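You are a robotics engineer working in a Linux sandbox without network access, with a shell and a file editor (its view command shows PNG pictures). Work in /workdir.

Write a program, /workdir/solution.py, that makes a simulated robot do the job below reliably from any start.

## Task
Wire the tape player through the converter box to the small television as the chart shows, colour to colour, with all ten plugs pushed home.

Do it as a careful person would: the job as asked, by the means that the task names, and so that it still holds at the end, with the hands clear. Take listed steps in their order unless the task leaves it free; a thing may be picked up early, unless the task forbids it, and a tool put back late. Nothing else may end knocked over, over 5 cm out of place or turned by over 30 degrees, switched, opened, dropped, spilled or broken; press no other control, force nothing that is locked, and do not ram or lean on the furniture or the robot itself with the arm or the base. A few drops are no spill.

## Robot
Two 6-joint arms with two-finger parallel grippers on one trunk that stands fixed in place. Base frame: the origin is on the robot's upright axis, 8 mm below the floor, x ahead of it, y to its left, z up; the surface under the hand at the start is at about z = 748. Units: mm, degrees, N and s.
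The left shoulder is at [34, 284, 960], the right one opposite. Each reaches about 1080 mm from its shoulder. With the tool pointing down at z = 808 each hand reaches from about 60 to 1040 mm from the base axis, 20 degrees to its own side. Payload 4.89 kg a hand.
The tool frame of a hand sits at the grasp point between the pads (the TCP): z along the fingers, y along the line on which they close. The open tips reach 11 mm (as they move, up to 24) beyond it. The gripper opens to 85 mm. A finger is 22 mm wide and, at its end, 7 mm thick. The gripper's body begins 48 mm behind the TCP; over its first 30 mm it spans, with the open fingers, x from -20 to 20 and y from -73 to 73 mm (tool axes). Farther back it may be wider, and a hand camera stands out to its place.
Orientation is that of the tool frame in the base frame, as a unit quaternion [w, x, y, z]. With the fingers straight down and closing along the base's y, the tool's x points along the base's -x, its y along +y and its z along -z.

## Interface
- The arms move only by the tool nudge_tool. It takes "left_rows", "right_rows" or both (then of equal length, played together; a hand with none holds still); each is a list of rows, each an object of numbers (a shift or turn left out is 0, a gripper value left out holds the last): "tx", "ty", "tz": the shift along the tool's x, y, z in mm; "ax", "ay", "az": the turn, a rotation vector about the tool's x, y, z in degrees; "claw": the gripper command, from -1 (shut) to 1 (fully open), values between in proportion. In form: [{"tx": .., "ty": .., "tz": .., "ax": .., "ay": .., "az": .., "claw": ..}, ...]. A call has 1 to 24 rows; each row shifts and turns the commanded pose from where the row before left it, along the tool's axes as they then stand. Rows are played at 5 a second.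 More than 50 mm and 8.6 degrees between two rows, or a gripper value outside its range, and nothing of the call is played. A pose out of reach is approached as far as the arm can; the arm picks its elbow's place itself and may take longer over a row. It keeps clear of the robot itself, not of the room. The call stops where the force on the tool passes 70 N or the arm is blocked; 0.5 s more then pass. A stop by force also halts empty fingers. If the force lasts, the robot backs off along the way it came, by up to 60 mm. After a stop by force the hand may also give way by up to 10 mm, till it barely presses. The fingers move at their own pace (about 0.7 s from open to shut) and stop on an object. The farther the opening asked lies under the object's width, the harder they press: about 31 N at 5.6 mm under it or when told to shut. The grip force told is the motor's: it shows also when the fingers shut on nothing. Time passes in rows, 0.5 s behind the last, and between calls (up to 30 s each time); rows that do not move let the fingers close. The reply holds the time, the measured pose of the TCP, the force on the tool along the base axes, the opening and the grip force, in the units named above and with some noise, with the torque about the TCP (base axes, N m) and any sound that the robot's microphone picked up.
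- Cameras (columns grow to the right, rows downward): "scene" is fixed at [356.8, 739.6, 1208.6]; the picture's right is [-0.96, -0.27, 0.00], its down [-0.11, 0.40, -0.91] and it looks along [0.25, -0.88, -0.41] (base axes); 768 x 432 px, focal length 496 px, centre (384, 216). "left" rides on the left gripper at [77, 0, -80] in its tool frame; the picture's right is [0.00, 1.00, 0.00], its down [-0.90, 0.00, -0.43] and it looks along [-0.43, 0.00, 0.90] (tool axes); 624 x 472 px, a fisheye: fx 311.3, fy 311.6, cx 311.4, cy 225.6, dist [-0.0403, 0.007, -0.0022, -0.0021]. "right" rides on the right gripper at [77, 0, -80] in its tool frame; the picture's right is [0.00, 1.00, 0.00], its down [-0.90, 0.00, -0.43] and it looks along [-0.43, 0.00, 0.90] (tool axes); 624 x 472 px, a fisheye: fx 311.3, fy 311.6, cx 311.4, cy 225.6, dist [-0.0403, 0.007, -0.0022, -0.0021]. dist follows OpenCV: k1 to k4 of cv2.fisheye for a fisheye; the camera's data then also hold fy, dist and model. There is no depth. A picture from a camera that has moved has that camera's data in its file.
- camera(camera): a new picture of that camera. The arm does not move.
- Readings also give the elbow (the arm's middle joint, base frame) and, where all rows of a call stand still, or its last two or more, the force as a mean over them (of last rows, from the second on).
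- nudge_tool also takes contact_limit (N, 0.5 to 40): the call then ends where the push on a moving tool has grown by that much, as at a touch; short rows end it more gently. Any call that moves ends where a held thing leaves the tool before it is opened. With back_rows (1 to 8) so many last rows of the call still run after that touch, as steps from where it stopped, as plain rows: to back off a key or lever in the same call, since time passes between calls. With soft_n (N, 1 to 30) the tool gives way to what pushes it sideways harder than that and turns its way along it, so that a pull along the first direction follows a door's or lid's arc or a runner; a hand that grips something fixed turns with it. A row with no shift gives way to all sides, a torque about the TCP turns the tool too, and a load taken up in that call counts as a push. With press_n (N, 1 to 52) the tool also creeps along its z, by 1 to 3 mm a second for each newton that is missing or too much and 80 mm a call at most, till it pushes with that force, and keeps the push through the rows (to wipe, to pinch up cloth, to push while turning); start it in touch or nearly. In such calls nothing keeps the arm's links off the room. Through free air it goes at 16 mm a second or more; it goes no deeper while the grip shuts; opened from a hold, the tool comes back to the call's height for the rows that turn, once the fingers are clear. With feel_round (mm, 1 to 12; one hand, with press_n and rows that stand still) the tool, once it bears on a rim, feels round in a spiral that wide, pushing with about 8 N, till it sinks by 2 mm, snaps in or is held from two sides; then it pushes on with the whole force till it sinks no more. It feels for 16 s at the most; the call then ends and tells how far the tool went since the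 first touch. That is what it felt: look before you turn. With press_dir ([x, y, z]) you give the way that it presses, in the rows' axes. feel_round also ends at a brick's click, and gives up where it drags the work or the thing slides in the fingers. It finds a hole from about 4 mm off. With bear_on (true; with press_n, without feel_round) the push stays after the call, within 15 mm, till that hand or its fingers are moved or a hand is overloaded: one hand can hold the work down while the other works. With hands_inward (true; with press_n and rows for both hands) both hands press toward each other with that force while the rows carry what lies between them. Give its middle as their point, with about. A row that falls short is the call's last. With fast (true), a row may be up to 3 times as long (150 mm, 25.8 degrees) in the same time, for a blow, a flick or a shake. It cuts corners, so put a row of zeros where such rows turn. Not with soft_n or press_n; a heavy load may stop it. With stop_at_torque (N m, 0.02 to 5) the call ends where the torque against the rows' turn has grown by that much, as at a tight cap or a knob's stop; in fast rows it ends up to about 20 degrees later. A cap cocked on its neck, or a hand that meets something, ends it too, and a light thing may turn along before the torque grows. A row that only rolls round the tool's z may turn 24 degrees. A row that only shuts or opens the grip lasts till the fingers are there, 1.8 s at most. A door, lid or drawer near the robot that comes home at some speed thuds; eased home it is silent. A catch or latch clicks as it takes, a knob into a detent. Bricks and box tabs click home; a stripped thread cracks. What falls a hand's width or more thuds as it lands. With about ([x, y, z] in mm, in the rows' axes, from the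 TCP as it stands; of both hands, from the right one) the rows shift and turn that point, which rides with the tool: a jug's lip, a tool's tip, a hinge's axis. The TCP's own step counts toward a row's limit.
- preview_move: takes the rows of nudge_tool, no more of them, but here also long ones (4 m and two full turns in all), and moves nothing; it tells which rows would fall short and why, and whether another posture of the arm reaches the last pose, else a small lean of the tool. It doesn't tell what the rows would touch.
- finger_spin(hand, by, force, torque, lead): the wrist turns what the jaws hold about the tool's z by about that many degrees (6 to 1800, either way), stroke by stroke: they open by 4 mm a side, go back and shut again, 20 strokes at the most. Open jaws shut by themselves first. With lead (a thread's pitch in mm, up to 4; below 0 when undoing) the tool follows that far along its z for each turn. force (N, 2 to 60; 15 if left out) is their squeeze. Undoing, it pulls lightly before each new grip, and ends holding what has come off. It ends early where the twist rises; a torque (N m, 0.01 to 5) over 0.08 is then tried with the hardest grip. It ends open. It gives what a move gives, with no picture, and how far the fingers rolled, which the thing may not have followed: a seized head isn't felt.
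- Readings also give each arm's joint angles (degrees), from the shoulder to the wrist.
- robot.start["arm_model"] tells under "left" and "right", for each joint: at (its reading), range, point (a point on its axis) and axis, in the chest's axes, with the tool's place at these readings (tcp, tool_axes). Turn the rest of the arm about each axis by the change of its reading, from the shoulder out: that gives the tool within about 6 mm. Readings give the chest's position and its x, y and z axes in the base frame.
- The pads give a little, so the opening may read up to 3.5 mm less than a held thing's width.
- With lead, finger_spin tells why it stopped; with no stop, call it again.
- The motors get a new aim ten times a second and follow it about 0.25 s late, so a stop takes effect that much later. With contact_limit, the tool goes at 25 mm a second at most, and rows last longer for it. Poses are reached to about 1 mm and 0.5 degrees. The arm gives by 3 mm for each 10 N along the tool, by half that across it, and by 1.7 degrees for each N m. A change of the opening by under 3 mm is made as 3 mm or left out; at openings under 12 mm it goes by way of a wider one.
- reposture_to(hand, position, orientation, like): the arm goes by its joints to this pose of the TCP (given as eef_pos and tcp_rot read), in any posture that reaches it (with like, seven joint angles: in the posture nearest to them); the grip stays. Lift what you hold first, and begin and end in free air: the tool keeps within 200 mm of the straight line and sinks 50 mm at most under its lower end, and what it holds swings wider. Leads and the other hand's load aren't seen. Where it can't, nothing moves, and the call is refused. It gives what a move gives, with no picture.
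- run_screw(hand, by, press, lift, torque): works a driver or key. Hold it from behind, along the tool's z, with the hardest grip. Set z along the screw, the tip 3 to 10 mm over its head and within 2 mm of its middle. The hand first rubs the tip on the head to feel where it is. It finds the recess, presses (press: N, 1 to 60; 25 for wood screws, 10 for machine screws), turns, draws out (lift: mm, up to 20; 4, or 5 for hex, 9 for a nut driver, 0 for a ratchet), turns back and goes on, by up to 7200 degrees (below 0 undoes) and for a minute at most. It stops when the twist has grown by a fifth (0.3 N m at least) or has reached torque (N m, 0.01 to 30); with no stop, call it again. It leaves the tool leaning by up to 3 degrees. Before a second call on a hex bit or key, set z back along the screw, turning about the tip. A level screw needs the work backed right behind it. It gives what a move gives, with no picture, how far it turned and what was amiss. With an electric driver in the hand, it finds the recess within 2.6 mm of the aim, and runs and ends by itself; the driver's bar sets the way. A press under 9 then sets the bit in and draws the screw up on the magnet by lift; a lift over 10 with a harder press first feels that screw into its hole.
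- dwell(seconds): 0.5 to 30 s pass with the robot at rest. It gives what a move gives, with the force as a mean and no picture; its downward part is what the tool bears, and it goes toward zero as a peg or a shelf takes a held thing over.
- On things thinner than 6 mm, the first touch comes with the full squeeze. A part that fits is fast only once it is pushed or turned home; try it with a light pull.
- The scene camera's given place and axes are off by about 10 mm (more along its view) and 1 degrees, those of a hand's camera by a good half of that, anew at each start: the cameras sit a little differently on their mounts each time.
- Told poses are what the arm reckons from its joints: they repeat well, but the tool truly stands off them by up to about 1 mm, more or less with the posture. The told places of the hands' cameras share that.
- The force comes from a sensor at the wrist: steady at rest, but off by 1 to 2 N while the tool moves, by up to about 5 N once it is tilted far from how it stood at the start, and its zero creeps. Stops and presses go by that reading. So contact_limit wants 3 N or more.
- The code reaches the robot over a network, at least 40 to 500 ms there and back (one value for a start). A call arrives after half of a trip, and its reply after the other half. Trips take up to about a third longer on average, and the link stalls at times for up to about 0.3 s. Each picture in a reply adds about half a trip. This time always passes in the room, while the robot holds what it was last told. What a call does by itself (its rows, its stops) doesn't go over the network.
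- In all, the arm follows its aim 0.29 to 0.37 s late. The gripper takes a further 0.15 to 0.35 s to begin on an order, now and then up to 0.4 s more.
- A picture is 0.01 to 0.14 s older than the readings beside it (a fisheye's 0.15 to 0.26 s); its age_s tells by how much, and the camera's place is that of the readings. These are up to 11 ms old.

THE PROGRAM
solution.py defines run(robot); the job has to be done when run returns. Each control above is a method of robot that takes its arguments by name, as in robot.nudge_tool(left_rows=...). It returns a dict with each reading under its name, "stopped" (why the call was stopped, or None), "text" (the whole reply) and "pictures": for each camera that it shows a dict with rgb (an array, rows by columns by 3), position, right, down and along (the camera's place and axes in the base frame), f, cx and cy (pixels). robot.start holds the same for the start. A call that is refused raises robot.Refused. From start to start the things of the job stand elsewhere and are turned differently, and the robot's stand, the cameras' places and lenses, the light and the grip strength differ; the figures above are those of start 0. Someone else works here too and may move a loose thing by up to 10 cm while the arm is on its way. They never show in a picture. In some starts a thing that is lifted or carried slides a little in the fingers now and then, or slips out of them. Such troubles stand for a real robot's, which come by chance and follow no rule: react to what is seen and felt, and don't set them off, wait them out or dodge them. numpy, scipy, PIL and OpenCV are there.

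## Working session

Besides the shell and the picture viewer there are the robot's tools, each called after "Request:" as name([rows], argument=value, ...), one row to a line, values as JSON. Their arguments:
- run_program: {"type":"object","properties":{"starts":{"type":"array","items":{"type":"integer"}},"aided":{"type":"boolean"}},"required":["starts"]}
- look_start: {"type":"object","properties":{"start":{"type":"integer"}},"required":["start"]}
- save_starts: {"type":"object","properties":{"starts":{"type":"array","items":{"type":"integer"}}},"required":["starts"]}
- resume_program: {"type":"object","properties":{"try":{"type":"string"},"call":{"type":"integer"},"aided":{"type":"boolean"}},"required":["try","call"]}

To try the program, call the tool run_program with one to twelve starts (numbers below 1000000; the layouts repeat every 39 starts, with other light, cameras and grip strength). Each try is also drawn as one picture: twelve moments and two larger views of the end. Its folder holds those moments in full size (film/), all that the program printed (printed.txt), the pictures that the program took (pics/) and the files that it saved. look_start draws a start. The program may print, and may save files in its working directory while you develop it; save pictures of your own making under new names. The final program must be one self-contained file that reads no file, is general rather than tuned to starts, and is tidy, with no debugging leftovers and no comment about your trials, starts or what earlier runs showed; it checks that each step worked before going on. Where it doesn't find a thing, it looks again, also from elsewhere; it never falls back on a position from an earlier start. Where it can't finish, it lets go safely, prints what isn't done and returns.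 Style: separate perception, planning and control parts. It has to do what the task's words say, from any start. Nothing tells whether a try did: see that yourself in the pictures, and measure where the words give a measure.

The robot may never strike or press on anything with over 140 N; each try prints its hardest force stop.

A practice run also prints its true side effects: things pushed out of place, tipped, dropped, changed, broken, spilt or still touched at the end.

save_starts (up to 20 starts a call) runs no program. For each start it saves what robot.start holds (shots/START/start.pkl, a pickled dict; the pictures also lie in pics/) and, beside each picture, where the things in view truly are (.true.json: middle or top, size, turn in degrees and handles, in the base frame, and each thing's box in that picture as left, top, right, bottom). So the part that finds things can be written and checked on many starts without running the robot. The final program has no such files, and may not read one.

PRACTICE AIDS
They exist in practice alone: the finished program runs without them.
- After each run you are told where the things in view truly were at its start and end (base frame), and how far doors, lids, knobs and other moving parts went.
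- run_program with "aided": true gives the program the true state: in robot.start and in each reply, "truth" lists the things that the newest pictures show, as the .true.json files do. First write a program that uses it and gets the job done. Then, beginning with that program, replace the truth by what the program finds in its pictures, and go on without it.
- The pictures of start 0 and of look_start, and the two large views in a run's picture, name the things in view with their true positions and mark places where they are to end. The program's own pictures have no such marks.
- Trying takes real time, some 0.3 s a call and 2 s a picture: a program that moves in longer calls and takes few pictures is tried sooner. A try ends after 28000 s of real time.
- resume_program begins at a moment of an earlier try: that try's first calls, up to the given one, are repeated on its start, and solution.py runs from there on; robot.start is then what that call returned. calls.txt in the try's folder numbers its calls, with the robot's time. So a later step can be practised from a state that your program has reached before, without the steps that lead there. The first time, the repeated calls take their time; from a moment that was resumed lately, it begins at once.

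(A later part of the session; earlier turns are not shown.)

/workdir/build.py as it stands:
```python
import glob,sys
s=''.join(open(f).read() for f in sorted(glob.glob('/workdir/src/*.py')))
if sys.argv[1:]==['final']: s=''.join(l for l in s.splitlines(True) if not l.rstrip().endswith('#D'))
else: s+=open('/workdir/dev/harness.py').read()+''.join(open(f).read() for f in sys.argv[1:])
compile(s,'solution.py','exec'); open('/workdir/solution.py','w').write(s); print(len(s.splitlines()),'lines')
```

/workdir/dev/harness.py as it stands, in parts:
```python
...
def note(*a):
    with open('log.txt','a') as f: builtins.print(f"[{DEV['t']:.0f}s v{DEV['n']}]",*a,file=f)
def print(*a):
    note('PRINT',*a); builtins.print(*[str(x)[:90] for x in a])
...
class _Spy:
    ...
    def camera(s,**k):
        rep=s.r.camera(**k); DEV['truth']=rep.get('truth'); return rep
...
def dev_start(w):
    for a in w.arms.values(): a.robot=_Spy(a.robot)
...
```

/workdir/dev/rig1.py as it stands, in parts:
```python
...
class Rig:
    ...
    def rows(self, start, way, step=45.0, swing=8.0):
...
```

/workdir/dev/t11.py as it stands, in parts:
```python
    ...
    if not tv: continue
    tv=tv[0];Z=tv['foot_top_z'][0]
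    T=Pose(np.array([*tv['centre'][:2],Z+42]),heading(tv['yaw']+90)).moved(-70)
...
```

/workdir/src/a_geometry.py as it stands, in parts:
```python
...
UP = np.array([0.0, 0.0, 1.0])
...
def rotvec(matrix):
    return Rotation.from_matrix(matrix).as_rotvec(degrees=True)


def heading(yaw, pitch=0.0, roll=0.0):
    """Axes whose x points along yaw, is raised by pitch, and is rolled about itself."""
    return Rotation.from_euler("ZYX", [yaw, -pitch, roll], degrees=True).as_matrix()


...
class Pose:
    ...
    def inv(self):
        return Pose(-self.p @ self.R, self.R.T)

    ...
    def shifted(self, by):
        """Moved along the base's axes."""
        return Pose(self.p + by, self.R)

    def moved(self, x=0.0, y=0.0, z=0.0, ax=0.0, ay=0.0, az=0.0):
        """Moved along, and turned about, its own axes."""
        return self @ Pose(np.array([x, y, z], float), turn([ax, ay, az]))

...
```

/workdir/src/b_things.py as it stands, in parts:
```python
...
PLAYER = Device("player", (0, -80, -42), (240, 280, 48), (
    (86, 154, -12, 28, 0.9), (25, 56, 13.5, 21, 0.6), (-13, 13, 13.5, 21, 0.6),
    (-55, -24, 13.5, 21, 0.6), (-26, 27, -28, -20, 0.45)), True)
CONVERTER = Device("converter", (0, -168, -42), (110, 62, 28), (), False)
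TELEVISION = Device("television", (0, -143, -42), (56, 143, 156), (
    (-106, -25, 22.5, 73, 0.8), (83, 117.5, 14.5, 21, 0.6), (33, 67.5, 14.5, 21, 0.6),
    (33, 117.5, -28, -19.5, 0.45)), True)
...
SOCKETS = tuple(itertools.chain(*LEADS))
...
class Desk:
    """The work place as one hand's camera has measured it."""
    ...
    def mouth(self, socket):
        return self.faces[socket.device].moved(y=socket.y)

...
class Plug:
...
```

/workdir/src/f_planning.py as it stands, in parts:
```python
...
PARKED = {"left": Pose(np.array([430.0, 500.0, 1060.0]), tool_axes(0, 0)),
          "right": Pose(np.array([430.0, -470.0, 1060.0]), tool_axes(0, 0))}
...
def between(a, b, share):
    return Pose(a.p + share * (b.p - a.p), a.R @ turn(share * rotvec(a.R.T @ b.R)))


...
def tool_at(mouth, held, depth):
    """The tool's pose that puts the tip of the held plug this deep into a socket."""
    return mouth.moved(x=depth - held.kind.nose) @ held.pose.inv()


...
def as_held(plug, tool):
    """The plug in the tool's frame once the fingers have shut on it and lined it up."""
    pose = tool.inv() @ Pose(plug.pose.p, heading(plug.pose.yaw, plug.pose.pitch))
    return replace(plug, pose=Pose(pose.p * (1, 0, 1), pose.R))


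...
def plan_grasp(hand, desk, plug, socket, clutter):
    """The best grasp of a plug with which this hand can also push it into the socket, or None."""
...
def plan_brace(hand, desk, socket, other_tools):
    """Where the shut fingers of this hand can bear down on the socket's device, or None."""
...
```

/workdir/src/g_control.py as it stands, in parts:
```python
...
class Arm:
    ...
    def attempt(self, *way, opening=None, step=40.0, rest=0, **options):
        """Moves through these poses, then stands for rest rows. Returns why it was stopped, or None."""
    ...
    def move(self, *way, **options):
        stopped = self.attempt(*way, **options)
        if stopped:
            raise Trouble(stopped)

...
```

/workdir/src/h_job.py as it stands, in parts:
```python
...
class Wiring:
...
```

Request:
run_program(starts=[0,3,16,26], aided=true)

```text
start 0: the program ran to its end; ended at 918 s after 611 calls; force stops 0; side effects: none; picture: runs/007_start0/film.png
truly, at the start (base frame, mm): white audio lead middle [554.0, 274.0, 750.0]; white audio plug middle [674.0, 333.0, 754.0], turned -88.0 degrees; white audio plug middle [678.0, 223.0, 754.0], turned -88.0 degrees; yellow video lead middle [585.0, 147.0, 750.0]; yellow video plug middle [719.0, 158.0, 754.0], turned -110.0 degrees; yellow video plug middle [682.0, 55.0, 754.0], turned -110.0 degrees; red audio lead middle [574.0, -23.0, 750.0]; red audio plug middle [705.0, 5.0, 754.0], turned -102.0 degrees; red audio plug middle [682.0, -102.0, 754.0], turned -102.0 degrees; black picture lead middle [474.0, -80.0, 751.0]; black picture plug middle [591.0, -20.0, 754.0], turned -87.0 degrees; black picture plug middle [595.0, -130.0, 754.0], turned -88.0 degrees; grey power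 lead middle [504.0, -375.0, 750.0]; grey power plug middle [623.0, -317.0, 754.0], turned -89.0 degrees; grey power plug middle [625.0, -428.0, 754.0], turned -89.0 degrees; small television middle [789.0, -357.0, 847.0], turned -93.0 degrees
truly, at the end (base frame, mm): white audio lead middle [639.0, 113.0, 760.0]; white audio plug middle [661.0, 307.0, 754.0], turned -13.0 degrees; white audio plug middle [699.0, -6.0, 756.0], turned 98.0 degrees; yellow video lead middle [629.0, 73.0, 759.0]; yellow video plug middle [733.0, 218.0, 754.0], turned -62.0 degrees; yellow video plug middle [733.0, -53.0, 790.0], turned -95.0 degrees; red audio lead middle [628.0, 83.0, 765.0]; red audio plug middle [753.0, 131.0, 790.0], turned -94.0 degrees; red audio plug middle [740.0, 26.0, 790.0], turned -95.0 degrees; black picture lead middle [607.0, -195.0, 766.0]; black picture plug middle [726.0, -108.0, 790.0], turned -94.0 degrees; black picture plug middle [710.0, -301.0, 789.0], turned -95.0 degrees; grey power lead middle [601.0, -192.0, 769.0]; grey power plug middle [722.0, -158.0, 789.0], turned -95.0 degrees; grey power plug middle [713.0, -252.0, 791.0], turned -94.0 degrees; small television middle [792.0, -357.0, 847.0], turned -94.0 degrees
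grey lead: the plug doesn't go home
yellow lead: the left arm doesn't get to its place
yellow lead: the left arm doesn't get to its place
yellow lead: the left arm doesn't get to its place
white lead: the left arm doesn't get to its place
white lead: the left arm doesn't get to its place
white lead: the plug doesn't go home
Not done: yellow plug in the player, white plug in the player, white plug in the converter

start 3: the program ran to its end; ended at 841 s after 616 calls; force stops 0; side effects: none; picture: runs/007_start3/film.png
truly, at the start (base frame, mm): white audio lead middle [591.0, 110.0, 750.0]; white audio plug middle [705.0, 174.0, 756.0], turned -81.0 degrees; white audio plug middle [722.0, 66.0, 756.0], turned -90.0 degrees; yellow video lead middle [674.0, 34.0, 754.0]; yellow video plug middle [803.0, 107.0, 756.0], turned -80.0 degrees; yellow video plug middle [785.0, -3.0, 756.0], turned -76.0 degrees; red audio lead middle [671.0, -82.0, 753.0]; red audio plug middle [784.0, -39.0, 756.0], turned -100.0 degrees; red audio plug middle [800.0, -146.0, 756.0], turned -98.0 degrees; black picture lead middle [672.0, -92.0, 754.0]; black picture plug middle [811.0, -130.0, 755.0], turned -121.0 degrees; black picture plug middle [727.0, -187.0, 755.0], turned -112.0 degrees; grey power lead middle [561.0, -296.0, 751.0]; grey power plug middle [677.0, -234.0, 756.0], turned -86.0 degrees; grey power plug middle [684.0, -343.0, 755.0], turned -86.0 degrees; small television middle [909.0, -417.0, 848.0], turned -94.0 degrees
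truly, at the end (base frame, mm): white audio lead middle [763.0, 33.0, 771.0]; white audio plug middle [896.0, 114.0, 792.0], turned -90.0 degrees; white audio plug middle [861.0, -67.0, 791.0], turned -95.0 degrees; yellow video lead middle [757.0, 16.0, 763.0]; yellow video plug middle [805.0, 96.0, 757.0], turned 172.0 degrees; yellow video plug middle [876.0, 61.0, 756.0], turned 91.0 degrees; red audio lead middle [766.0, 8.0, 765.0]; red audio plug middle [895.0, 74.0, 791.0], turned -90.0 degrees; red audio plug middle [865.0, -27.0, 791.0], turned -95.0 degrees; black picture lead middle [750.0, -243.0, 768.0]; black picture plug middle [850.0, -161.0, 791.0], turned -96.0 degrees; black picture plug middle [846.0, -360.0, 791.0], turned -98.0 degrees; grey power lead middle [723.0, -227.0, 758.0]; grey power plug middle [846.0, -211.0, 791.0], turned -95.0 degrees; grey power plug middle [815.0, -314.0, 756.0], turned -101.0 degrees
grey lead: the plug doesn't go home
grey lead: the plug doesn't go home
grey lead: the plug doesn't go home
yellow lead: the plug isn't where it was seen
yellow lead: the plug isn't where it was seen
yellow lead: the plug isn't where it was seen
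Not done: grey plug in the television, yellow plug in the player, yellow plug in the conve

start 16: the program ran to its end; ended at 881 s after 557 calls; force stops 0; side effects: none; picture: runs/007_start16/film.png
truly, at the start (base frame, mm): white audio lead middle [508.0, 496.0, 741.0]; white audio plug middle [642.0, 492.0, 744.0], turned -116.0 degrees; white audio plug middle [594.0, 393.0, 744.0], turned -116.0 degrees; yellow video lead middle [454.0, 197.0, 739.0]; yellow video plug middle [587.0, 208.0, 744.0], turned -109.0 degrees; yellow video plug middle [551.0, 105.0, 744.0], turned -109.0 degrees; red audio lead middle [578.0, 81.0, 741.0]; red audio plug middle [671.0, 178.0, 744.0], turned -68.0 degrees; red audio plug middle [712.0, 76.0, 744.0], turned -68.0 degrees; black picture lead middle [537.0, -89.0, 741.0]; black picture plug middle [637.0, -3.0, 744.0], turned -74.0 degrees; black picture plug middle [667.0, -108.0, 744.0], turned -74.0 degrees; grey power lead middle [584.0, -225.0, 741.0]; grey power plug middle [710.0, -187.0, 744.0], turned -98.0 degrees; grey power plug middle [694.0, -296.0, 744.0], turned -98.0 degrees; small television middle [847.0, -210.0, 837.0], turned -87.0 degrees
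truly, at the end (base frame, mm): white audio lead middle [614.0, 218.0, 759.0]; white audio plug middle [712.0, 325.0, 780.0], turned -83.0 degrees; white audio plug middle [745.0, 144.0, 780.0], turned -85.0 degrees; yellow video lead middle [625.0, 223.0, 759.0]; yellow video plug middle [708.0, 365.0, 780.0], turned -83.0 degrees; yellow video plug middle [748.0, 104.0, 780.0], turned -85.0 degrees; red audio lead middle [612.0, 239.0, 757.0]; red audio plug middle [717.0, 286.0, 780.0], turned -83.0 degrees; red audio plug middle [741.0, 184.0, 780.0], turned -85.0 degrees; black picture lead middle [628.0, -75.0, 741.0]; black picture plug middle [738.0, 46.0, 744.0], turned -63.0 degrees; black picture plug middle [742.0, -172.0, 744.0], turned -100.0 degrees; grey power lead middle [650.0, -65.0, 760.0]; grey power plug middle [756.0, 0.0, 780.0], turned -85.0 degrees; grey power plug middle [778.0, -111.0, 781.0], turned -90.0 degrees
black lead: the plug doesn't go home
black lead: the left arm doesn't get to its place
black lead: the plug doesn't go home
yellow lead: stopped in row 3 (left hand): the force on the tool changed by as much as was
Not done: black plug in the converter, black plug in the television

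start 26: the program ran to its end; ended at 820 s after 572 calls; force stops 0; side effects: none; picture: runs/007_start26/film.png
truly, at the start (base frame, mm): white audio lead middle [654.0, 154.0, 750.0]; white audio plug middle [743.0, 254.0, 753.0], turned -66.0 degrees; white audio plug middle [788.0, 153.0, 753.0], turned -66.0 degrees; yellow video lead middle [547.0, -32.0, 749.0]; yellow video plug middle [660.0, 53.0, 753.0], turned -75.0 degrees; yellow video plug middle [670.0, -63.0, 753.0], turned -75.0 degrees; red audio lead middle [628.0, -72.0, 750.0]; red audio plug middle [747.0, -10.0, 753.0], turned -87.0 degrees; red audio plug middle [753.0, -119.0, 753.0], turned -87.0 degrees; black picture lead middle [623.0, -317.0, 751.0]; black picture plug middle [741.0, -256.0, 753.0], turned -87.0 degrees; black picture plug middle [744.0, -367.0, 753.0], turned -86.0 degrees; grey power lead middle [580.0, -404.0, 751.0]; grey power plug middle [707.0, -437.0, 753.0], turned -129.0 degrees; grey power plug middle [639.0, -524.0, 753.0], turned -128.0 degrees; small television middle [858.0, -482.0, 846.0], turned -95.0 degrees
truly, at the end (base frame, mm): white audio lead middle [703.0, -18.0, 769.0]; white audio plug middle [825.0, 66.0, 789.0], turned -93.0 degrees; white audio plug middle [812.0, -113.0, 789.0], turned -94.0 degrees; yellow video lead middle [714.0, -19.0, 770.0]; yellow video plug middle [828.0, 105.0, 789.0], turned -93.0 degrees; yellow video plug middle [809.0, -153.0, 789.0], turned -94.0 degrees; red audio lead middle [700.0, -14.0, 765.0]; red audio plug middle [823.0, 26.0, 789.0], turned -94.0 degrees; red audio plug middle [815.0, -73.0, 789.0], turned -94.0 degrees; black picture lead middle [711.0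, -280.0, 764.0]; black picture plug middle [803.0, -207.0, 789.0], turned -94.0 degrees; black picture plug middle [776.0, -423.0, 789.0], turned -95.0 degrees; grey power lead middle [676.0, -303.0, 764.0]; grey power plug middle [800.0, -258.0, 789.0], turned -94.0 degrees; grey power plug middle [755.0, -380.0, 757.0], turned -104.0 degrees; small television middle [857.0, -480.0, 846.0], turned -94.0 degrees
grey lead: the plug doesn't go home
grey lead: the plug can't be gripped where it lies
grey lead: the plug can't be gripped where it lies
yellow lead: stopped in row 3 (left hand): the force on the tool changed by as much as was
yellow lead: the fingers shut to 0 mm on a plug of 12 mm
Not done: grey plug in the television
```

```bash
cd /workdir && cat > dev/lg <<'EOF'
#!/bin/bash
# lg RUN [pattern-to-keep]
grep -v "  cmd \|HEARD snap\|   end " /workdir/runs/$1/log.txt | grep -E "${2:-.}" | sed 's/  */ /g; s/\[ /[/g; s/ \]/]/g; s/the force on the tool changed by as much as was[^[]*/contact /' | cut -c1-${W:-200}
EOF
chmod +x dev/lg; dev/lg 007_start0 | grep -v "^.*overview\|mouth"
```

```text
[25s v8] desk right [1.8 0.48 13.74 -0.74 0.68 0.22] [748. -14.3 789.42] -4.924741670387597
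[31s v9] find television 0.84 [718.58 -352.99 789.42] -2.7
[56s v17] desk left [-3.1 -2.13 -0.32 0.17 -0.37 0.4] [747.02 -15.04 788.78] -4.96947819548894
[59s v18] ===== red plug in the player left
[74s v24] close ['phono [699 6 754] y-12 p1 s0.96 err[-2.2 -0.7 -0.4] -0 1']
[74s v24] grasp 28 snags 0 cost -2.3 None cord 25
[82s v26] gripped 12.5 [-0.62 -0.26 0.15] TRUE [2.2 1. 0.4] pitch -1 nose [2.2 1. -0.]
[95s v28] held 0.96 [-0.06 -0.13 -0.68] [-0. -0.33 0.23] nose [-0.07 -0.01 -0.51] TRUE [1.8 0.4 0.6] pitch -1 nose [1.8 0.4 0.1]
[115s v29] push 0 0 home 13.5 TRUE [1.3 1. 0.2] pitch 2 nose [1.3 1.4 1.]
[125s v30] ===== red plug in the converter right
[142s v36] close ['phono [677 -100 753] y-25 p1 s0.96 err[-0.7 0. -0.8] 1 1']
[142s v36] grasp 28 snags 0 cost -2.3 None cord 25
[150s v38] gripped 12.5 [-0.38 -0.47 -0.1] TRUE [1.1 -0.5 0.8] pitch -1 nose [1.1 -0.4 0.2]
[164s v40] held 0.95 [0.42 -0.14 -0.07] [-0. -2.52 0.09] nose [0.39 -0.09 1.25] TRUE [1.3 -0.5 0.7] pitch -1 nose [1.3 -1.4 0.2]
[185s v41] push 0 0 home 13.8 TRUE [0.4 0.6 0.7] pitch 2 nose [0.4 0. 1.5]
[192s v42] ===== black plug in the television right
[207s v48] close ['hdmi [595 -130 753] y2 p3 s0.98 err[-0.3 -0.1 -0.7] 0 3']
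[207s v48] grasp 37 snags 0 cost -2.3 None cord 23
[215s v50] gripped 20.8 [0.16 -0.15 -0.03] TRUE [0.4 0.4 0.6] pitch -3 nose [0.3 0.4 -0.4]
[230s v52] held 0.94 [1.06 0.08 -0.56] [0. -0.48 -0.65] nose [1.06 -0.18 -0.36] TRUE [0.2 0.4 0.5] pitch -2 nose [0.2 0.3 -0.3]
[239s v52] SHORT left [35.39 -99.13 -97.69] ['left hand out of reach, approached as far as the arm can', "left joints allow a turn about the tool's z of"]
[242s v52] SHORT left [34.79 -99.73 -98.29] ["left joints allow a turn about the tool's z of"]
[242s v52] brace [30. 47. 165.] [0.2 -0.61 -0.77] touch [-34.79 99.73 86.29] [-1.8 3.3 2.]
[244s v52] braced [-32.69 100.33 38.09] [-2.03 3.23 1.9]
[259s v53] push 0 0 home 11.6 TRUE [-0.5 0.1 0.8] pitch -2 nose [-0.5 0.4 0.1]
[261s v53] SHORT left [-0.4 -0.4 14.9] ["left joints allow a turn about the tool's z of"]
[271s v54] ===== black plug in the converter right
[286s v60] close ['hdmi [588 52 753] y75 p0 s0.97 err[-0. 0.1 -0.7] -0 1']
[286s v60] grasp 37 snags 0 cost 1.7 None cord 25
[296s v62] gripped 20.8 [0.15 -0.38 -0.33] TRUE [0.1 0.2 0.7] pitch -1 nose [0.1 0.3 0.2]
[309s v64] held 0.98 [0.41 -0.08 -0.26] [-0. -0.77 0.44] nose [0.41 0.1 0.05] TRUE [0.8 0.4 1.] pitch 0 nose [0.8 0.5 1.]
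[328s v65] push 0 0 home 9.3 TRUE [0.5 -0.3 0.5] pitch -2 nose [0.5 -0.4 -0.1]
[334s v66] ===== grey plug in the converter right
[348s v72] close ['barrel [620 -317 754] y1 p-0 s0.96 err[-1.2 -0. 0.1] 0 -0']
[348s v72] grasp 28 snags 0 cost -2.3 None cord 24
[356s v74] gripped 12.5 [0.73 -0.2 0.19] TRUE [1.2 0.3 -0.1] pitch 0 nose [1.2 0.1 0.]
[371s v76] held 0.98 [-0.28 0.13 -0.12] [-0. -1.25 0.26] nose [-0.29 0.25 0.45] TRUE [0.7 0.1 -0.] pitch 1 nose [0.7 0.1 0.3]
[395s v77] push 0 0 yielding 13.6 TRUE [-6.9 0.1 -2.2] pitch 7 nose [-7. -0. 0.8]
[400s v77] PRINT grey lead: the plug doesn't go home
[402s v78] ===== grey plug in the converter right
[416s v84] close ['barrel [679 -155 754] y13 p0 s0.96 err[-1.1 0.6 -0.] 1 0']
[416s v84] grasp 28 snags 0 cost -2.3 None cord 25
[424s v86] gripped 12.5 [-0.41 -0.14 -0.65] TRUE [1.1 -0.4 0.] pitch -0 nose [1.1 -0.6 -0.1]
[434s v88] held 0.97 [-0.14 0.11 -0.13] [-0. -1.34 -0.11] nose [-0.14 0.06 0.48] TRUE [1.5 -0.2 -0.6] pitch 1 nose [1.4 -1.8 -0.2]
[458s v89] push 0 0 home 15.6 TRUE [-5.1 -0.4 1.3] pitch 5 nose [-5.2 0. 3.5]
[464s v90] ===== grey plug in the television right
[478s v96] close ['usb [627 -421 754] y-50 p1 s0.97 err[-1.2 0.3 -0.3] 0 1']
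[478s v96] grasp 33 snags 0 cost -2.3 None cord 25
[487s v98] gripped 16.8 [-0.3 -0.19 0.7] TRUE [1.2 0.1 0.3] pitch -1 nose [1.2 0. -0.3]
[501s v100] held 0.97 [0.72 -0.07 -0.79] [-0. -2.77 -0.17] nose [0.69 -0.14 0.32] TRUE [1.2 -0.3 -0.4] pitch -1 nose [1.2 -0.6 -0.8]
[511s v100] SHORT left [-1.48 -0.47 14.41] ["left joints allow a turn about the tool's z of"]
[512s v100] STOP stopped in row 4 (left hand): contact [-1.8 3.4 2.7]
[512s v100] brace [30. 107. 165.] [0.07 -0.64 -0.77] touch [1.18 0.97 -2.61] [-1.8 3.4 2.7]
[515s v100] braced [0.88 1.37 -2.81] [-2.99 3.32 27.51]
[532s v101] push 0 0 home 9.5 TRUE [0.1 -0.2 1.1] pitch -2 nose [0.1 -0. 0.1]
[534s v101] SHORT left [-0.3 1.4 20.5] ["left joints allow a turn about the tool's z of"]
[551s v102] ===== yellow plug in the converter left
[554s v102] SHORT left [0.39 -1.76 14.33] ['left_mean force', 'right_mean force', "left joints allow a turn about the tool's z of"]
[556s v103] SHORT left [0.79 -1.52 16.13] ['left_mean force', 'right_mean force', "left joints allow a turn about the tool's z of"]
[563s v106] SHORT left [0.92 -2.1 15.19] ['left_mean force', 'right_mean force', "left joints allow a turn about the tool's z of"]
[565s v108] close ['phono [676 56 753] y-19 p-0 s0.95 err[-1.7 -1.3 -0.9] -0 -0']
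[565s v108] grasp 28 snags 0 cost -2.3 None cord 21
[574s v110] gripped 12.5 [0.2 -0.02 0.24] TRUE [1.7 1. 0.9] pitch 0 nose [1.7 0.7 0.9]
[583s v110] SHORT left [2.01 -1.84 13.92] ['left_mean force', 'right_mean force', "left joints allow a turn about the tool's z of"]
[585s v111] SHORT left [1.77 -2.28 15.12] ['left_mean force', 'right_mean force', "left joints allow a turn about the tool's z of"]
[585s v112] held 0.93 [0.18 0.25 -0.43] [0. -1.61 -0.43] nose [0.16 0.02 0.41] TRUE [1.7 0.2 1.] pitch 0 nose [1.7 0.4 1.2]
[590s v112] SHORT left [2.92 -2.99 15.24] ['left_mean force', 'right_mean force', "left joints allow a turn about the tool's z of"]
[591s v112] SHORT left [1.96 -3.39 16.14] ["left joints allow a turn about the tool's z of"]
[592s v112] SHORT left [1.96 -3.39 16.14] ['left_mean force', 'right_mean force', "left joints allow a turn about the tool's z of"]
[594s v112] SHORT left [2.05 -2.01 15.68] ["left joints allow a turn about the tool's z of"]
[594s v112] PRINT yellow lead: the left arm doesn't get to its place
[596s v113] ===== yellow plug in the player left
[611s v119] close ['phono [716 158 754] y-1 p-0 s0.94 err[-1.9 -1.1 -0.3] -1 -0']
[611s v119] grasp 28 snags 0 cost -2.3 None cord 25
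[618s v121] gripped 12.5 [-0.49 0.34 0.18] TRUE [1.9 0.3 0.3] pitch 0 nose [1.9 0.6 0.3]
[629s v123] held 0.93 [-0.13 0.1 -0.73] [0. -0.18 0.09] nose [-0.13 0.15 -0.64] TRUE [2.3 0.7 0.] pitch 0 nose [2.3 1.1 0.1]
[638s v123] PRINT yellow lead: the left arm doesn't get to its place
[644s v124] ===== yellow plug in the converter right
[660s v130] close ['phono [695 -43 755] y-24 p-5 s0.95 err[-1. 0.1 -0.6] 1 -0']
[660s v130] grasp 28 snags 0 cost -2.3 None cord 25
[668s v132] gripped 12.5 [0.44 0.09 0.44] TRUE [1. -0.1 0.7] pitch -1 nose [1. -0.5 0.2]
[678s v134] held 0.96 [0.18 0.45 -0.32] [0. -1.61 -0.52] nose [0.17 0.18 0.52] TRUE [0.7 0. 0.5] pitch -1 nose [0.7 -0.5 0.1]
[700s v135] push 0 0 home 14.8 TRUE [-0.5 -0.3 -0.3] pitch 2 nose [-0.5 0.3 0.7]
[711s v136] ===== yellow plug in the player left
[725s v142] close ['phono [737 220 753] y28 p-0 s0.95 err[-2.3 -0.5 -1.] 0 -0']
[725s v142] grasp 28 snags 0 cost -2.3 None cord 25
[733s v144] gripped 12.0 [0.51 -0.08 -0.2] TRUE [2.3 -0. 1.] pitch 0 nose [2.3 -0.1 1.1]
[744s v146] held 0.93 [0.13 -0.19 -0.06] [-0. -1.2 0.38] nose [0.13 0.01 0.57] TRUE [2.3 0. 0.9] pitch 1 nose [2.3 1.4 1.3]
[752s v146] PRINT yellow lead: the left arm doesn't get to its place
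[754s v147] ===== white plug in the converter left
[758s v147] SHORT left [0.96 -1.11 13.93] ['left_mean force', 'right_mean force', "left joints allow a turn about the tool's z of"]
[760s v148] SHORT left [0.86 -1.57 16.13] ['left_mean force', 'right_mean force', "left joints allow a turn about the tool's z of"]
[770s v153] close ['phono [672 222 754] y2 p0 s0.97 err[-2.2 -0.7 0.] 0 0']
[770s v153] grasp 28 snags 0 cost -2.3 None cord 25
[777s v155] gripped 12.5 [0.02 0.18 0.12] TRUE [2.2 1. -0.1] pitch -0 nose [2.2 0.8 -0.3]
[794s v156] SHORT left [1.92 -1.9 13.93] ['left_mean force', 'right_mean force', "left joints allow a turn about the tool's z of"]
[794s v157] held 0.97 [-0.18 0.13 0.03] [0. -1.85 -0.21] nose [-0.19 0.02 1.] TRUE [2. 0.7 0.2] pitch 0 nose [2. 0.9 0.3]
[798s v157] SHORT left [2.39 -2.66 14.99] ['left_mean force', 'right_mean force', "left joints allow a turn about the tool's z of"]
[799s v157] SHORT left [2.33 -2.06 14.89] ["left joints allow a turn about the tool's z of"]
[800s v157] SHORT left [2.33 -2.06 14.99] ['left_mean force', 'right_mean force', "left joints allow a turn about the tool's z of"]
[802s v157] SHORT left [1.46 -1.03 14.98] ["left joints allow a turn about the tool's z of"]
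[802s v157] PRINT white lead: the left arm doesn't get to its place
[804s v158] ===== white plug in the converter left
[807s v158] SHORT left [0.96 -1.51 13.93] ['left_mean force', 'right_mean force', "left joints allow a turn about the tool's z of"]
[809s v159] SHORT left [1.16 -1.07 16.53] ['left_mean force', 'right_mean force', "left joints allow a turn about the tool's z of"]
[814s v161] SHORT left [1.53 -1.79 16.58] ['left_mean force', 'right_mean force', "left joints allow a turn about the tool's z of"]
[816s v162] SHORT left [1.43 -1.49 17.98] ['left_mean force', 'right_mean force', "left joints allow a turn about the tool's z of"]
[819s v163] SHORT left [1.43 -1.59 15.48] ['left_mean force', 'right_mean force', "left joints allow a turn about the tool's z of"]
[819s v164] close ['phono [703 -14 755] y-23 p-7 s0.96 err[-2. -1.1 -0.7] 0 -0']
[819s v164] grasp 28 snags 0 cost -2.3 None cord 25
[822s v164] SHORT left [1.93 -1.89 14.64] ['left_mean force', 'right_mean force', "left joints allow a turn about the tool's z of"]
[824s v165] SHORT left [2.59 -2.77 14.64] ["left joints allow a turn about the tool's z of"]
[825s v165] SHORT left [2.87 -2.67 15.18] ["left joints allow a turn about the tool's z of"]
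[826s v165] SHORT left [2.77 -2.67 15.08] ['left_mean force', 'right_mean force', "left joints allow a turn about the tool's z of"]
[826s v166] gripped 12.5 [0.22 -0.16 0.4] TRUE [2. 1. 0.7] pitch 0 nose [2. 0.8 0.7]
[830s v166] SHORT left [1.86 -2.26 14.54] ['left_mean force', 'right_mean force', "left joints allow a turn about the tool's z of"]
[836s v167] SHORT left [1.26 -2.03 13.85] ['left_mean force', 'right_mean force', "left joints allow a turn about the tool's z of"]
[836s v168] held 0.96 [-0.02 -0.05 0.11] [0. -2.76 -0.38] nose [-0.05 -0.25 1.55] TRUE [1.8 0.7 0.2] pitch -0 nose [1.8 0.6 0.1]
[841s v168] SHORT left [1.9 -2.94 14.73] ['left_mean force', 'right_mean force', "left joints allow a turn about the tool's z of"]
[842s v168] SHORT left [2.45 -2.83 15.63] ["left joints allow a turn about the tool's z of"]
[843s v168] SHORT left [2.45 -2.83 15.63] ['left_mean force', 'right_mean force', "left joints allow a turn about the tool's z of"]
[845s v168] SHORT left [1.57 -1.12 14.58] ["left joints allow a turn about the tool's z of"]
[845s v168] PRINT white lead: the left arm doesn't get to its place
[847s v169] ===== white plug in the converter left
[850s v169] SHORT left [0.76 -0.91 14.33] ['left_mean force', 'right_mean force', "left joints allow a turn about the tool's z of"]
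[852s v170] SHORT left [0.86 -1.17 15.93] ['left_mean force', 'right_mean force', "left joints allow a turn about the tool's z of"]
[857s v172] SHORT left [0.86 -1.18 16.19] ['left_mean force', 'right_mean force', "left joints allow a turn about the tool's z of"]
[860s v173] SHORT left [1.46 -1.38 17.79] ['left_mean force', 'right_mean force', "left joints allow a turn about the tool's z of"]
[862s v174] SHORT left [1.46 -1.48 14.79] ['left_mean force', 'right_mean force', "left joints allow a turn about the tool's z of"]
[862s v175] close ['phono [703 -10 756] y160 p7 s0.85 err[-4.3 -0.4 -0.1] -180 14']
[862s v175] grasp 28 snags 0 cost 18.2 None cord 3
[869s v175] SHORT left [7.54 -3.78 13.69] ['left_mean force', 'right_mean force', "left joints allow a turn about the tool's z of"]
[871s v176] SHORT left [8.9 -5.66 13.49] ["left joints allow a turn about the tool's z of"]
[872s v176] STOP stopped in row 1 (left hand): contact [1.4 -0.2 0.1]
[874s v177] gripped 12.5 [-2.27 -0.73 -0.13] TRUE [-4.3 -0.5 0.] pitch -13 nose [-64. 3.8 0.4]
[886s v179] held 0.77 [0.43 0.65 -0.22] [0. -7.68 -4.08] nose [0.08 -1.48 3.79] TRUE [-3.3 0.9 0.1] pitch 19 nose [-63.1 4.8 0.5]
[908s v180] push 0 0 stuck 13.9 TRUE [-3.8 0.1 0.2] pitch 6 nose [-63.6 2.6 2.3]
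[913s v180] PRINT white lead: the plug doesn't go home
[913s v180] END real 1530
[918s v180] PRINT Not done: yellow plug in the player, white plug in the player, white plug in the converter
```

```bash
cd /workdir && cat > dev/push.py <<'EOF'
import sys,re
only='all' not in sys.argv
for run in [a for a in sys.argv[1:] if a!='all']:
    cur=[];name=''
    for l in open(f'/workdir/runs/{run}/log.txt'):
        if '=====' in l: name=l.split('=====')[1].replace(' plug in the','').strip()
        if '  cmd ' in l:
            a=re.findall(r'-?\d+\.\d*',l.split('cmd')[1]); a=list(map(float,a)); cur.append(f"{a[1]:.1f}:{-a[4]:.0f}"+('*' if 'snap' in l else '')); last=a
        if '] push ' in l:
            if not only or 'home' not in l: print(run[9:],l.split(']')[0][1:],name,re.sub(r' +',' ',l.split('push')[1].strip()),'| yz',last[2:4],'F',last[5:7],'\n     ',' '.join(cur))
            cur=[]
EOF
python dev/push.py 007_start0 all;  python dev/push.py 007_start3 007_start16 007_start26; for s in 3 16 26; do dev/lg 007_start$s "brace|out of reach" ; done
```

```text
0 115s v29 red player left 0 0 home 13.5 TRUE [1.3 1. 0.2] pitch 2 nose [1.3 1.4 1. ] | yz [-0.5, -0.9] F [0.4, -0.1] 
      -0.3:0 1.3:0 3.2:4 5.3:5 7.2:8 7.7:10 8.3:12 8.8:14 9.3:17 12.4:14 13.5:14*
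0 185s v41 red converter right 0 0 home 13.8 TRUE [0.4 0.6 0.7] pitch 2 nose [0.4 0. 1.5] | yz [0.2, -1.5] F [-1.7, 1.0] 
      -0.3:0 0.5:4 3.5:5 4.3:9 6.7:6 7.4:11 7.8:14 8.3:15 8.7:17 9.4:20 10.1:23 13.8:16*
0 259s v53 black television right 0 0 home 11.6 TRUE [-0.5 0.1 0.8] pitch -2 nose [-0.5 0.4 0.1] | yz [0.3, -0.0] F [-1.7, 1.9] 
      -0.9:0 1.1:0 3.0:4 3.8:8 5.3:8 5.7:12 6.4:14 9.1:11 9.1:13 11.6:12*
0 328s v65 black converter right 0 0 home 9.3 TRUE [ 0.5 -0.3 0.5] pitch -2 nose [ 0.5 -0.4 -0.1] | yz [0.4, -0.1] F [-0.1, 0.6] 
      -1.2:-0 1.3:2 2.3:7 3.3:10 4.1:11 4.8:14 4.9:17 7.1:16 9.3:14*
0 395s v77 grey converter right 0 0 yielding 13.6 TRUE [-6.9 0.1 -2.2] pitch 7 nose [-7. -0. 0.8] | yz [0.3, -1.3] F [-1.7, 5.2] 
      -1.1:-0 0.9:3 1.9:6 3.1:10 4.1:14 4.3:16 4.5:18 4.7:22 5.2:24 6.7:24 8.1:25 9.3:24 11.6:25 12.9:25 13.6:26
0 458s v89 grey converter right 0 0 home 15.6 TRUE [-5.1 -0.4 1.3] pitch 5 nose [-5.2 0. 3.5] | yz [0.0, -2.6] F [0.3, 0.1] 
      -0.6:1 0.5:4 1.6:8 3.2:13 3.7:16 4.0:17 4.6:20 4.9:22 5.3:24 5.9:25 7.7:26 9.1:27 10.5:28 11.5:29 15.6:20*
0 532s v101 grey television right 0 0 home 9.5 TRUE [ 0.1 -0.2 1.1] pitch -2 nose [ 0.1 -0. 0.1] | yz [0.1, 0.4] F [-2.0, 4.9] 
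      -0.9:0 1.1:2 2.1:7 3.0:12 3.9:12 4.0:15 4.8:20 5.4:22 5.5:25 5.5:28 9.5:23*
0 700s v135 yellow converter right 0 0 home 14.8 TRUE [-0.5 -0.3 -0.3] pitch 2 nose [-0.5 0.3 0.7] | yz [0.3, -0.7] F [-0.4, 3.7] 
      -0.6:0 1.2:1 3.1:4 4.3:7 7.3:6 8.0:11 8.5:14 9.3:15 9.4:19 10.0:23 10.7:18 14.8:17*
0 908s v180 white converter left 0 0 stuck 13.9 TRUE [-3.8 0.1 0.2] pitch 6 nose [-63.6 2.6 2.3] | yz [0.8, -1.4] F [7.5, 6.7] 
      -2.3:3 -0.4:5 1.7:7 3.0:10 3.9:11 8.7:5 10.3:6 11.6:8 13.3:13 13.3:16 13.5:20 13.8:22 13.8:28 13.8:31 13.9:36
3 336s v73 black converter right 0 0 rim -1.1 TRUE [ 1.9 0.3 -0.8] pitch -1 nose [ 1.9 0.4 -1.3] | yz [-0.0, -1.0] F [-1.9, 2.4] 
      -1.2:1 -1.2:9 -1.1:17
3 400s v86 grey converter right 0 0 rim -4.8 TRUE [ 5.4 0.2 -2.6] pitch -7 nose [ 5.2 1.6 -5.5] | yz [-0.1, -0.0] F [-1.0, 4.3] 
      -4.8:13 -4.8:18
3 407s v87 grey converter right 0 1.5 rim -4.8 TRUE [ 5.5 0. -2.7] pitch -7 nose [ 5.3 1.4 -5.6] | yz [0.1, -0.5] F [-2.5, 4.3] 
      -4.9:13 -4.8:18
3 413s v88 grey converter right 0 -1.5 rim -4.8 TRUE [ 5.4 0.2 -1.8] pitch -7 nose [ 5.2 1.5 -4.8] | yz [-0.2, 0.7] F [-1.6, 5.8] 
      -4.8:12 -4.8:20
3 419s v89 grey converter right 1.3 0 rim -5.0 TRUE [ 5.6 -0.3 -2.6] pitch -7 nose [ 5.4 1.1 -5.6] | yz [0.1, -0.0] F [-2.3, 4.6] 
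      -5.0:13 -5.0:17
3 423s v90 grey converter right -1.3 0 rim -5.0 TRUE [ 5.7 -0.5 -2.6] pitch -7 nose [ 5.5 0.9 -5.7] | yz [-0.1, 0.1] F [-0.9, 3.9] 
      -5.0:15
3 429s v91 grey converter right 0 3 rim -4.4 TRUE [ 5.3 -0.1 -2.4] pitch -7 nose [ 5. 1.2 -5.5] | yz [0.1, -0.0] F [-2.7, 4.8] 
      -4.7:11 -4.4:18
3 435s v92 grey converter right 0 -3 rim -4.9 TRUE [ 5.5 0.3 -2.6] pitch -7 nose [ 5.3 1.7 -5.6] | yz [-0.2, 0.1] F [-1.7, 3.5] 
      -4.9:15
3 554s v116 grey television right 0 0 yielding 14.1 TRUE [-0.1 0.5 1.7] pitch -3 nose [-0.2 0.8 0.5] | yz [0.6, 0.6] F [-0.4, 2.8] 
      -0.9:0 1.0:2 2.1:6 3.5:10 4.3:11 4.3:15 6.6:14 9.8:9 11.4:8 14.1:7
3 626s v128 grey television right 0 0 yielding 13.5 TRUE [2. 0.7 0.5] pitch -1 nose [2. 0.7 0.1] | yz [0.5, 0.7] F [0.8, 3.1] 
      -1.1:2 1.7:4 1.9:9 3.2:10 4.7:10 6.3:9 8.0:9 9.8:9 11.7:9 11.7:11 13.5:10
3 752s v161 white converter right 0 0 rim -0.2 TRUE [ 0.5 0.1 -0.3] pitch -2 nose [ 0.5 0.7 -1.3] | yz [0.3, 0.0] F [-1.7, 3.4] 
      -0.4:0 -0.1:7 -0.2:14
3 822s v174 white player left 0 0 rim -0.5 TRUE [ 0.8 0.6 -1.3] pitch -3 nose [ 0.8 0.8 -2.7] | yz [0.3, -0.3] F [0.9, 3.4] 
      -0.6:0 -0.4:6 -0.5:14
16 257s v53 black television right 0 0 yielding 13.0 TRUE [-0.4 -0.7 0.6] pitch -2 nose [-0.4 -0.3 -0.2] | yz [0.4, 0.3] F [1.4, 0.6] 
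      -0.2:0 1.1:1 2.1:6 3.2:10 4.2:12 5.6:13 6.3:16 8.5:12 9.8:14 13.0:8
16 396s v77 black television right 0 0 yielding 14.9 TRUE [-0.8 -0.3 0.2] pitch -2 nose [-0.8 -0.2 -0.5] | yz [1.0, 0.4] F [1.0, 0.4] 
      -0.6:-0 0.9:2 2.1:6 4.8:9 4.8:10 7.5:8 8.9:9 8.9:10 10.7:11 13.0:9 14.9:8
16 795s v150 white converter left 0 0 rim -1.3 TRUE [ 1.4 -0.8 -0.9] pitch -2 nose [ 1.4 -0.4 -1.7] | yz [0.2, -1.2] F [0.5, 2.7] 
      -1.3:2 -1.3:10 -1.3:15
26 424s v90 grey television right 0 0 yielding 13.4 TRUE [-0.1 -0.3 -0.7] pitch -2 nose [-0.1 -0.3 -1.6] | yz [0.6, 0.9] F [2.0, 4.2] 
      -1.1:0 0.3:3 1.8:8 2.5:13 3.6:14 5.0:16 7.0:14 7.8:14 9.1:15 11.1:14 11.8:15 13.4:15
[260s v60] brace [30. 107. 165.] [0.56 -0.76 -0.34] touch [-99.39 163.42 25.33] [-3.1 0.1 -1.3]
[260s v60] braced [-99.49 163.42 25.23] [-3.1 0. -1.4]
[539s v115] brace [30. 131. 165.] [0.54 -0.7 -0.47] touch [-94.88 153.05 33.47] [-3.3 -0.9 -0.9]
[540s v115] braced [-94.98 152.95 33.47] [-3.4 -0.6 -0.9]
[611s v127] brace [30. 131. 165.] [0.54 -0.7 -0.47] touch [-96.33 153.95 33.47] [-3. -0.6 -0.6]
[612s v127] braced [-96.43 153.85 33.67] [-3.2 -0.7 -0.3]
[237s v52] SHORT left [31.65 -63.71 -112.88] ['left hand out of reach, approached as far as the arm can', "left joints allow a turn about the tool's z of"]
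[240s v52] brace [30. 47. 165.] [0.19 -0.38 -0.91] touch [-31.65 64.71 101.98] [-0.3 0.6 -0.2]
[242s v52] braced [-30.95 64.41 53.68] [0.21 0.86 -0.63]
[374s v76] SHORT left [31.89 -64.05 -98.48] ['left hand out of reach, approached as far as the arm can', "left joints allow a turn about the tool's z of"]
[377s v76] brace [30. 47. 165.] [0.19 -0.38 -0.91] touch [-31.59 64.95 86.68] [0.1 0.3 -0.4]
[379s v76] braced [-30.89 64.75 38.18] [-0.01 0.25 -0.39]
[541s v105] brace [30. 95. 165.] [0.11 -0.41 -0.91] touch [-0.37 0.13 -4.82] [-0.1 0.2 0.8]
[544s v105] braced [-0.77 0.43 -4.82] [-2.4 0.58 26.25]
[212s v52] SHORT left [107.78 -202.99 -56.06] ['left hand out of reach, approached as far as the arm can', "left joints allow a turn about the tool's z of"]
[215s v52] brace [30. 119. 165.] [0.51 -0.79 -0.34] touch [-101.98 207.09 45.76] [0. 0. 0.6]
[217s v52] braced [-91.18 213.59 -0.74] [-0.4 0.33 0.47]
[404s v89] SHORT left [96.11 -187.14 -53.9] ['left hand out of reach, approached as far as the arm can', "left joints allow a turn about the tool's z of"]
[406s v89] brace [30. 131. 165.] [0.48 -0.74 -0.47] touch [-91.21 190.24 42.9] [-0.5 0.3 -0.1]
[408s v89] braced [-82.61 196.04 -4.] [-0.3 0.22 0.56]
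```

```bash
cd /workdir && cat > dev/x_brace.py <<'EOF'
def run(robot):
    w=Wiring(robot); dev_start(w); L,R=w.arms['left'],w.arms['right']
    tv=[t for t in robot.start['truth'] if 'telev' in t['name']][0];Z=tv['foot_top_z'][0]
    T=Pose(np.array([*tv['centre'][:2],Z+42]),heading(tv['yaw']+90)).moved(-70)
    desk=L.desk=R.desk=Desk({TELEVISION:T,CONVERTER:T.moved(y=355),PLAYER:T.moved(y=535)})
    L.move(PARKED['left'],opening=0)
    so=SOCKETS[3];m=desk.mouth(so);p=Plug(so.colour,so.kind,m.moved(-120,0,-36))
    held=as_held(p,plan_grasp('right',desk,p,so,np.zeros((0,3))).tool)
    tool=plan_brace('left',desk,so,[tool_at(m,held,d) for d in(-20,9)])
    for near in (0,1):
        R.move(tool_at(m,held,-20) if near else PARKED['right'],opening=21)
        for spin in (140,90,0,-90,-140):
            t=tool.moved(az=spin-140)
            way=[t.moved(z=-110).shifted(30*UP),t.shifted(15*UP)]; rows=[];s=L.aim
            for g in way:
                for k in (0.25,0.5,0.75,1):
                    a,b=between(s,g,k-0.25),between(s,g,k);d=a.inv()@b
                    rows.append(dict(zip(("tx","ty","tz","ax","ay","az"),map(float,(*d.p,*rotvec(d.R))))))
                s=g
            r=robot.preview_move(left_rows=rows); note(near,spin,r['text'][:500].replace('\n',' / '), list(r) if spin==140 else '')
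    L.attempt(tool.moved(z=-110).shifted(30*UP),tool.shifted(15*UP)); note(L.reply['text'].replace('\n',' / '))
    robot.camera(camera='scene')
EOF
python build.py dev/x_brace.py
```

```text
1360 lines
```

Request:
run_program(starts=[0,3], aided=true)

```text
start 0: the program ran to its end; ended at 14 s after 15 calls; force stops 0; side effects: none; picture: runs/008_start0/film.png
truly, at the start (base frame, mm): white audio lead middle [554.0, 274.0, 750.0]; white audio plug middle [674.0, 333.0, 754.0], turned -88.0 degrees; white audio plug middle [678.0, 223.0, 754.0], turned -88.0 degrees; yellow video lead middle [585.0, 147.0, 750.0]; yellow video plug middle [719.0, 158.0, 754.0], turned -110.0 degrees; yellow video plug middle [682.0, 55.0, 754.0], turned -110.0 degrees; red audio lead middle [574.0, -23.0, 750.0]; red audio plug middle [705.0, 5.0, 754.0], turned -102.0 degrees; red audio plug middle [682.0, -102.0, 754.0], turned -102.0 degrees; black picture lead middle [474.0, -80.0, 751.0]; black picture plug middle [591.0, -20.0, 754.0], turned -87.0 degrees; black picture plug middle [595.0, -130.0, 754.0], turned -88.0 degrees; grey power lead middle [504.0, -375.0, 750.0]; grey power plug middle [623.0, -317.0, 754.0], turned -89.0 degrees; grey power plug middle [625.0, -428.0, 754.0], turned -89.0 degrees; small television middle [789.0, -357.0, 847.0], turned -93.0 degrees
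truly, at the end (base frame, mm): white audio lead middle [554.0, 274.0, 750.0]; white audio plug middle [674.0, 333.0, 754.0], turned -88.0 degrees; white audio plug middle [678.0, 223.0, 754.0], turned -88.0 degrees; yellow video lead middle [585.0, 147.0, 750.0]; yellow video plug middle [719.0, 158.0, 754.0], turned -110.0 degrees; yellow video plug middle [682.0, 55.0, 754.0], turned -110.0 degrees; red audio lead middle [574.0, -23.0, 750.0]; red audio plug middle [705.0, 5.0, 754.0], turned -102.0 degrees; red audio plug middle [682.0, -102.0, 754.0], turned -102.0 degrees; black picture lead middle [474.0, -80.0, 751.0]; black picture plug middle [591.0, -20.0, 754.0], turned -87.0 degrees; black picture plug middle [595.0, -130.0, 754.0], turned -88.0 degrees; grey power lead middle [504.0, -375.0, 750.0]; grey power plug middle [623.0, -317.0, 754.0], turned -89.0 degrees; grey power plug middle [625.0, -428.0, 754.0], turned -89.0 degrees; small television middle [789.0, -357.0, 847.0], turned -93.0 degrees

start 3: the program ran to its end; ended at 14 s after 16 calls; force stops 0; side effects: none; picture: runs/008_start3/film.png
truly, at the start (base frame, mm): white audio lead middle [591.0, 110.0, 750.0]; white audio plug middle [705.0, 174.0, 756.0], turned -81.0 degrees; white audio plug middle [722.0, 66.0, 756.0], turned -90.0 degrees; yellow video lead middle [674.0, 34.0, 754.0]; yellow video plug middle [803.0, 107.0, 756.0], turned -80.0 degrees; yellow video plug middle [785.0, -3.0, 756.0], turned -76.0 degrees; red audio lead middle [671.0, -82.0, 753.0]; red audio plug middle [784.0, -39.0, 756.0], turned -100.0 degrees; red audio plug middle [800.0, -146.0, 756.0], turned -98.0 degrees; black picture lead middle [672.0, -92.0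, 754.0]; black picture plug middle [811.0, -130.0, 755.0], turned -121.0 degrees; black picture plug middle [727.0, -187.0, 755.0], turned -112.0 degrees; grey power lead middle [561.0, -296.0, 751.0]; grey power plug middle [677.0, -234.0, 756.0], turned -86.0 degrees; grey power plug middle [684.0, -343.0, 755.0], turned -86.0 degrees; small television middle [909.0, -417.0, 848.0], turned -94.0 degrees
truly, at the end (base frame, mm): white audio lead middle [591.0, 110.0, 750.0]; white audio plug middle [705.0, 174.0, 756.0], turned -81.0 degrees; white audio plug middle [722.0, 66.0, 756.0], turned -90.0 degrees; yellow video lead middle [674.0, 34.0, 754.0]; yellow video plug middle [803.0, 107.0, 756.0], turned -80.0 degrees; yellow video plug middle [785.0, -3.0, 756.0], turned -76.0 degrees; red audio lead middle [671.0, -82.0, 753.0]; red audio plug middle [784.0, -39.0, 756.0], turned -100.0 degrees; red audio plug middle [800.0, -146.0, 756.0], turned -98.0 degrees; black picture lead middle [672.0, -92.0, 754.0]; black picture plug middle [811.0, -130.0, 755.0], turned -121.0 degrees; black picture plug middle [727.0, -187.0, 755.0], turned -112.0 degrees; grey power lead middle [561.0, -296.0, 751.0]; grey power plug middle [677.0, -234.0, 756.0], turned -86.0 degrees; grey power plug middle [684.0, -343.0, 755.0], turned -86.0 degrees; small television middle [909.0, -417.0, 848.0], turned -94.0 degrees
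```

```bash
cd /workdir && cat runs/008_start0/log.txt | cut -c1-900; cat runs/008_start3/log.txt | cut -c1-420
```

```text
[5s v0] 0 140 left hand would fall short: row 4, 5, 6, 7, 8 (row 4: joint 6 at its end (1 is at the shoulder); short by 35.0 mm and 7.0 degrees; another posture of the arm reaches the last pose) ['stopped', 'text', 'left hand would fall short', 'truth', 'pictures']
[5s v0] 0 90 every row is in reach 
[5s v0] 0 0 every row is in reach 
[5s v0] 0 -90 every row is in reach 
[5s v0] 0 -140 every row is in reach 
[8s v0] 1 140 left hand would fall short: row 4, 5, 6, 7, 8 (row 4: joint 6 at its end (1 is at the shoulder); short by 35.0 mm and 7.0 degrees; another posture of the arm reaches the last pose) ['stopped', 'text', 'left hand would fall short', 'truth', 'pictures']
[8s v0] 1 90 every row is in reach 
[8s v0] 1 0 every row is in reach 
[8s v0] 1 -90 every row is in reach 
[8s v0] 1 -140 every row is in reach 
[14s v0]   SHORT left [  35.91 -100.34  -98.01] ['left hand out of reach, approached as far as the arm can', "left joints allow a turn about the tool's z of"]
[14s v0] time_s: 13.6 / left_eef_pos: [710.7, -193.0, 1086.4] / left_tcp_rot: [0.278, 0.888, -0.315, 0.188] / left_wrist_force: [-2.1, 3.3, 1.9] / left_ft_torque: [-0.16, -0.22, 0.11] / left_grip_width: 0.0 / left_grasp_force: 24.8 / left_joint angles: [27.2, 41.4, 0.0, 56.3, 126.2, 61.8, 175.4] / left_elbow: [306.9, 285.0, 1279.0] / left hand out of reach, approached as far as the arm can: row 20 (row 20: joint 6 at its end (1 is at the shoulder); short by 36.0 mm and 7.0 degrees) / right_eef_pos: [665.9, -300.4, 811.5] / right_tcp_rot: [0.258, 0.024, 0.966, -0.007] / right_wrist_force: [-0.1, 0.6, -0.5] / right_ft_torque: [-0.09, -0.09, -0.12] / right_grip_width: 20.5 / right_grasp_force: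 0.1 / right_joint angles: [-1.0, 31.5, 0.0, 122.1, 183.5, 91.0, 1.6] / right_elbow: [281.9, -416.9, 1322.0] / left joints allow a turn about the tool's z of: [350.0, 0.0] / chest position: [0.0, 0.1, 
[5s v0] 0 140 left hand would fall short: row 4, 5, 6, 7, 8 (row 4: joint 6 at its end (1 is at the shoulder); short by 112.0 mm and 24.0 degrees; another posture of the arm reaches the last pose) ['stopped', 'text', 'left hand would fall short', 'truth', 'pictures']
[5s v0] 0 90 every row is in reach 
[5s v0] 0 0 every row is in reach 
[5s v0] 0 -90 every row is in reach 
[5s v0] 0 -140 every row is in reach 
[8s v0] 1 140 left hand would fall short: row 4, 5, 6, 7, 8 (row 4: joint 6 at its end (1 is at the shoulder); short by 112.0 mm and 24.0 degrees; another posture of the arm reaches the last pose) ['stopped', 'text', 'left hand would fall short', 'truth', 'pictures']
[8s v0] 1 90 every row is in reach 
[8s v0] 1 0 every row is in reach 
[8s v0] 1 -90 every row is in reach 
[8s v0] 1 -140 every row is in reach 
[14s v0]   SHORT left [  95.92 -149.49  -44.53] ["left joints allow a turn about the tool's z of"]
[14s v0] time_s: 14.3 / left_eef_pos: [768.1, -140.9, 1026.8] / left_tcp_rot: [0.357, 0.814, -0.316, 0.332] / left_wrist_force: [-2.2, -0.5, -1.2] / left_ft_torque: [-0.1, -0.39, 0.4] / left_grip_width: 0.0 / left_grasp_force: 32.9 / left_joint angles: [19.8, 45.4, 0.0, 71.7, 164.1, 50.3, 175.2] / left_elbow: [342.1, 311.2, 1259.1] / right_eef_pos: [787.2, -358.7, 812.2] / right_tcp_rot: [0.257, 0.033, 0.966, -0.009]
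```

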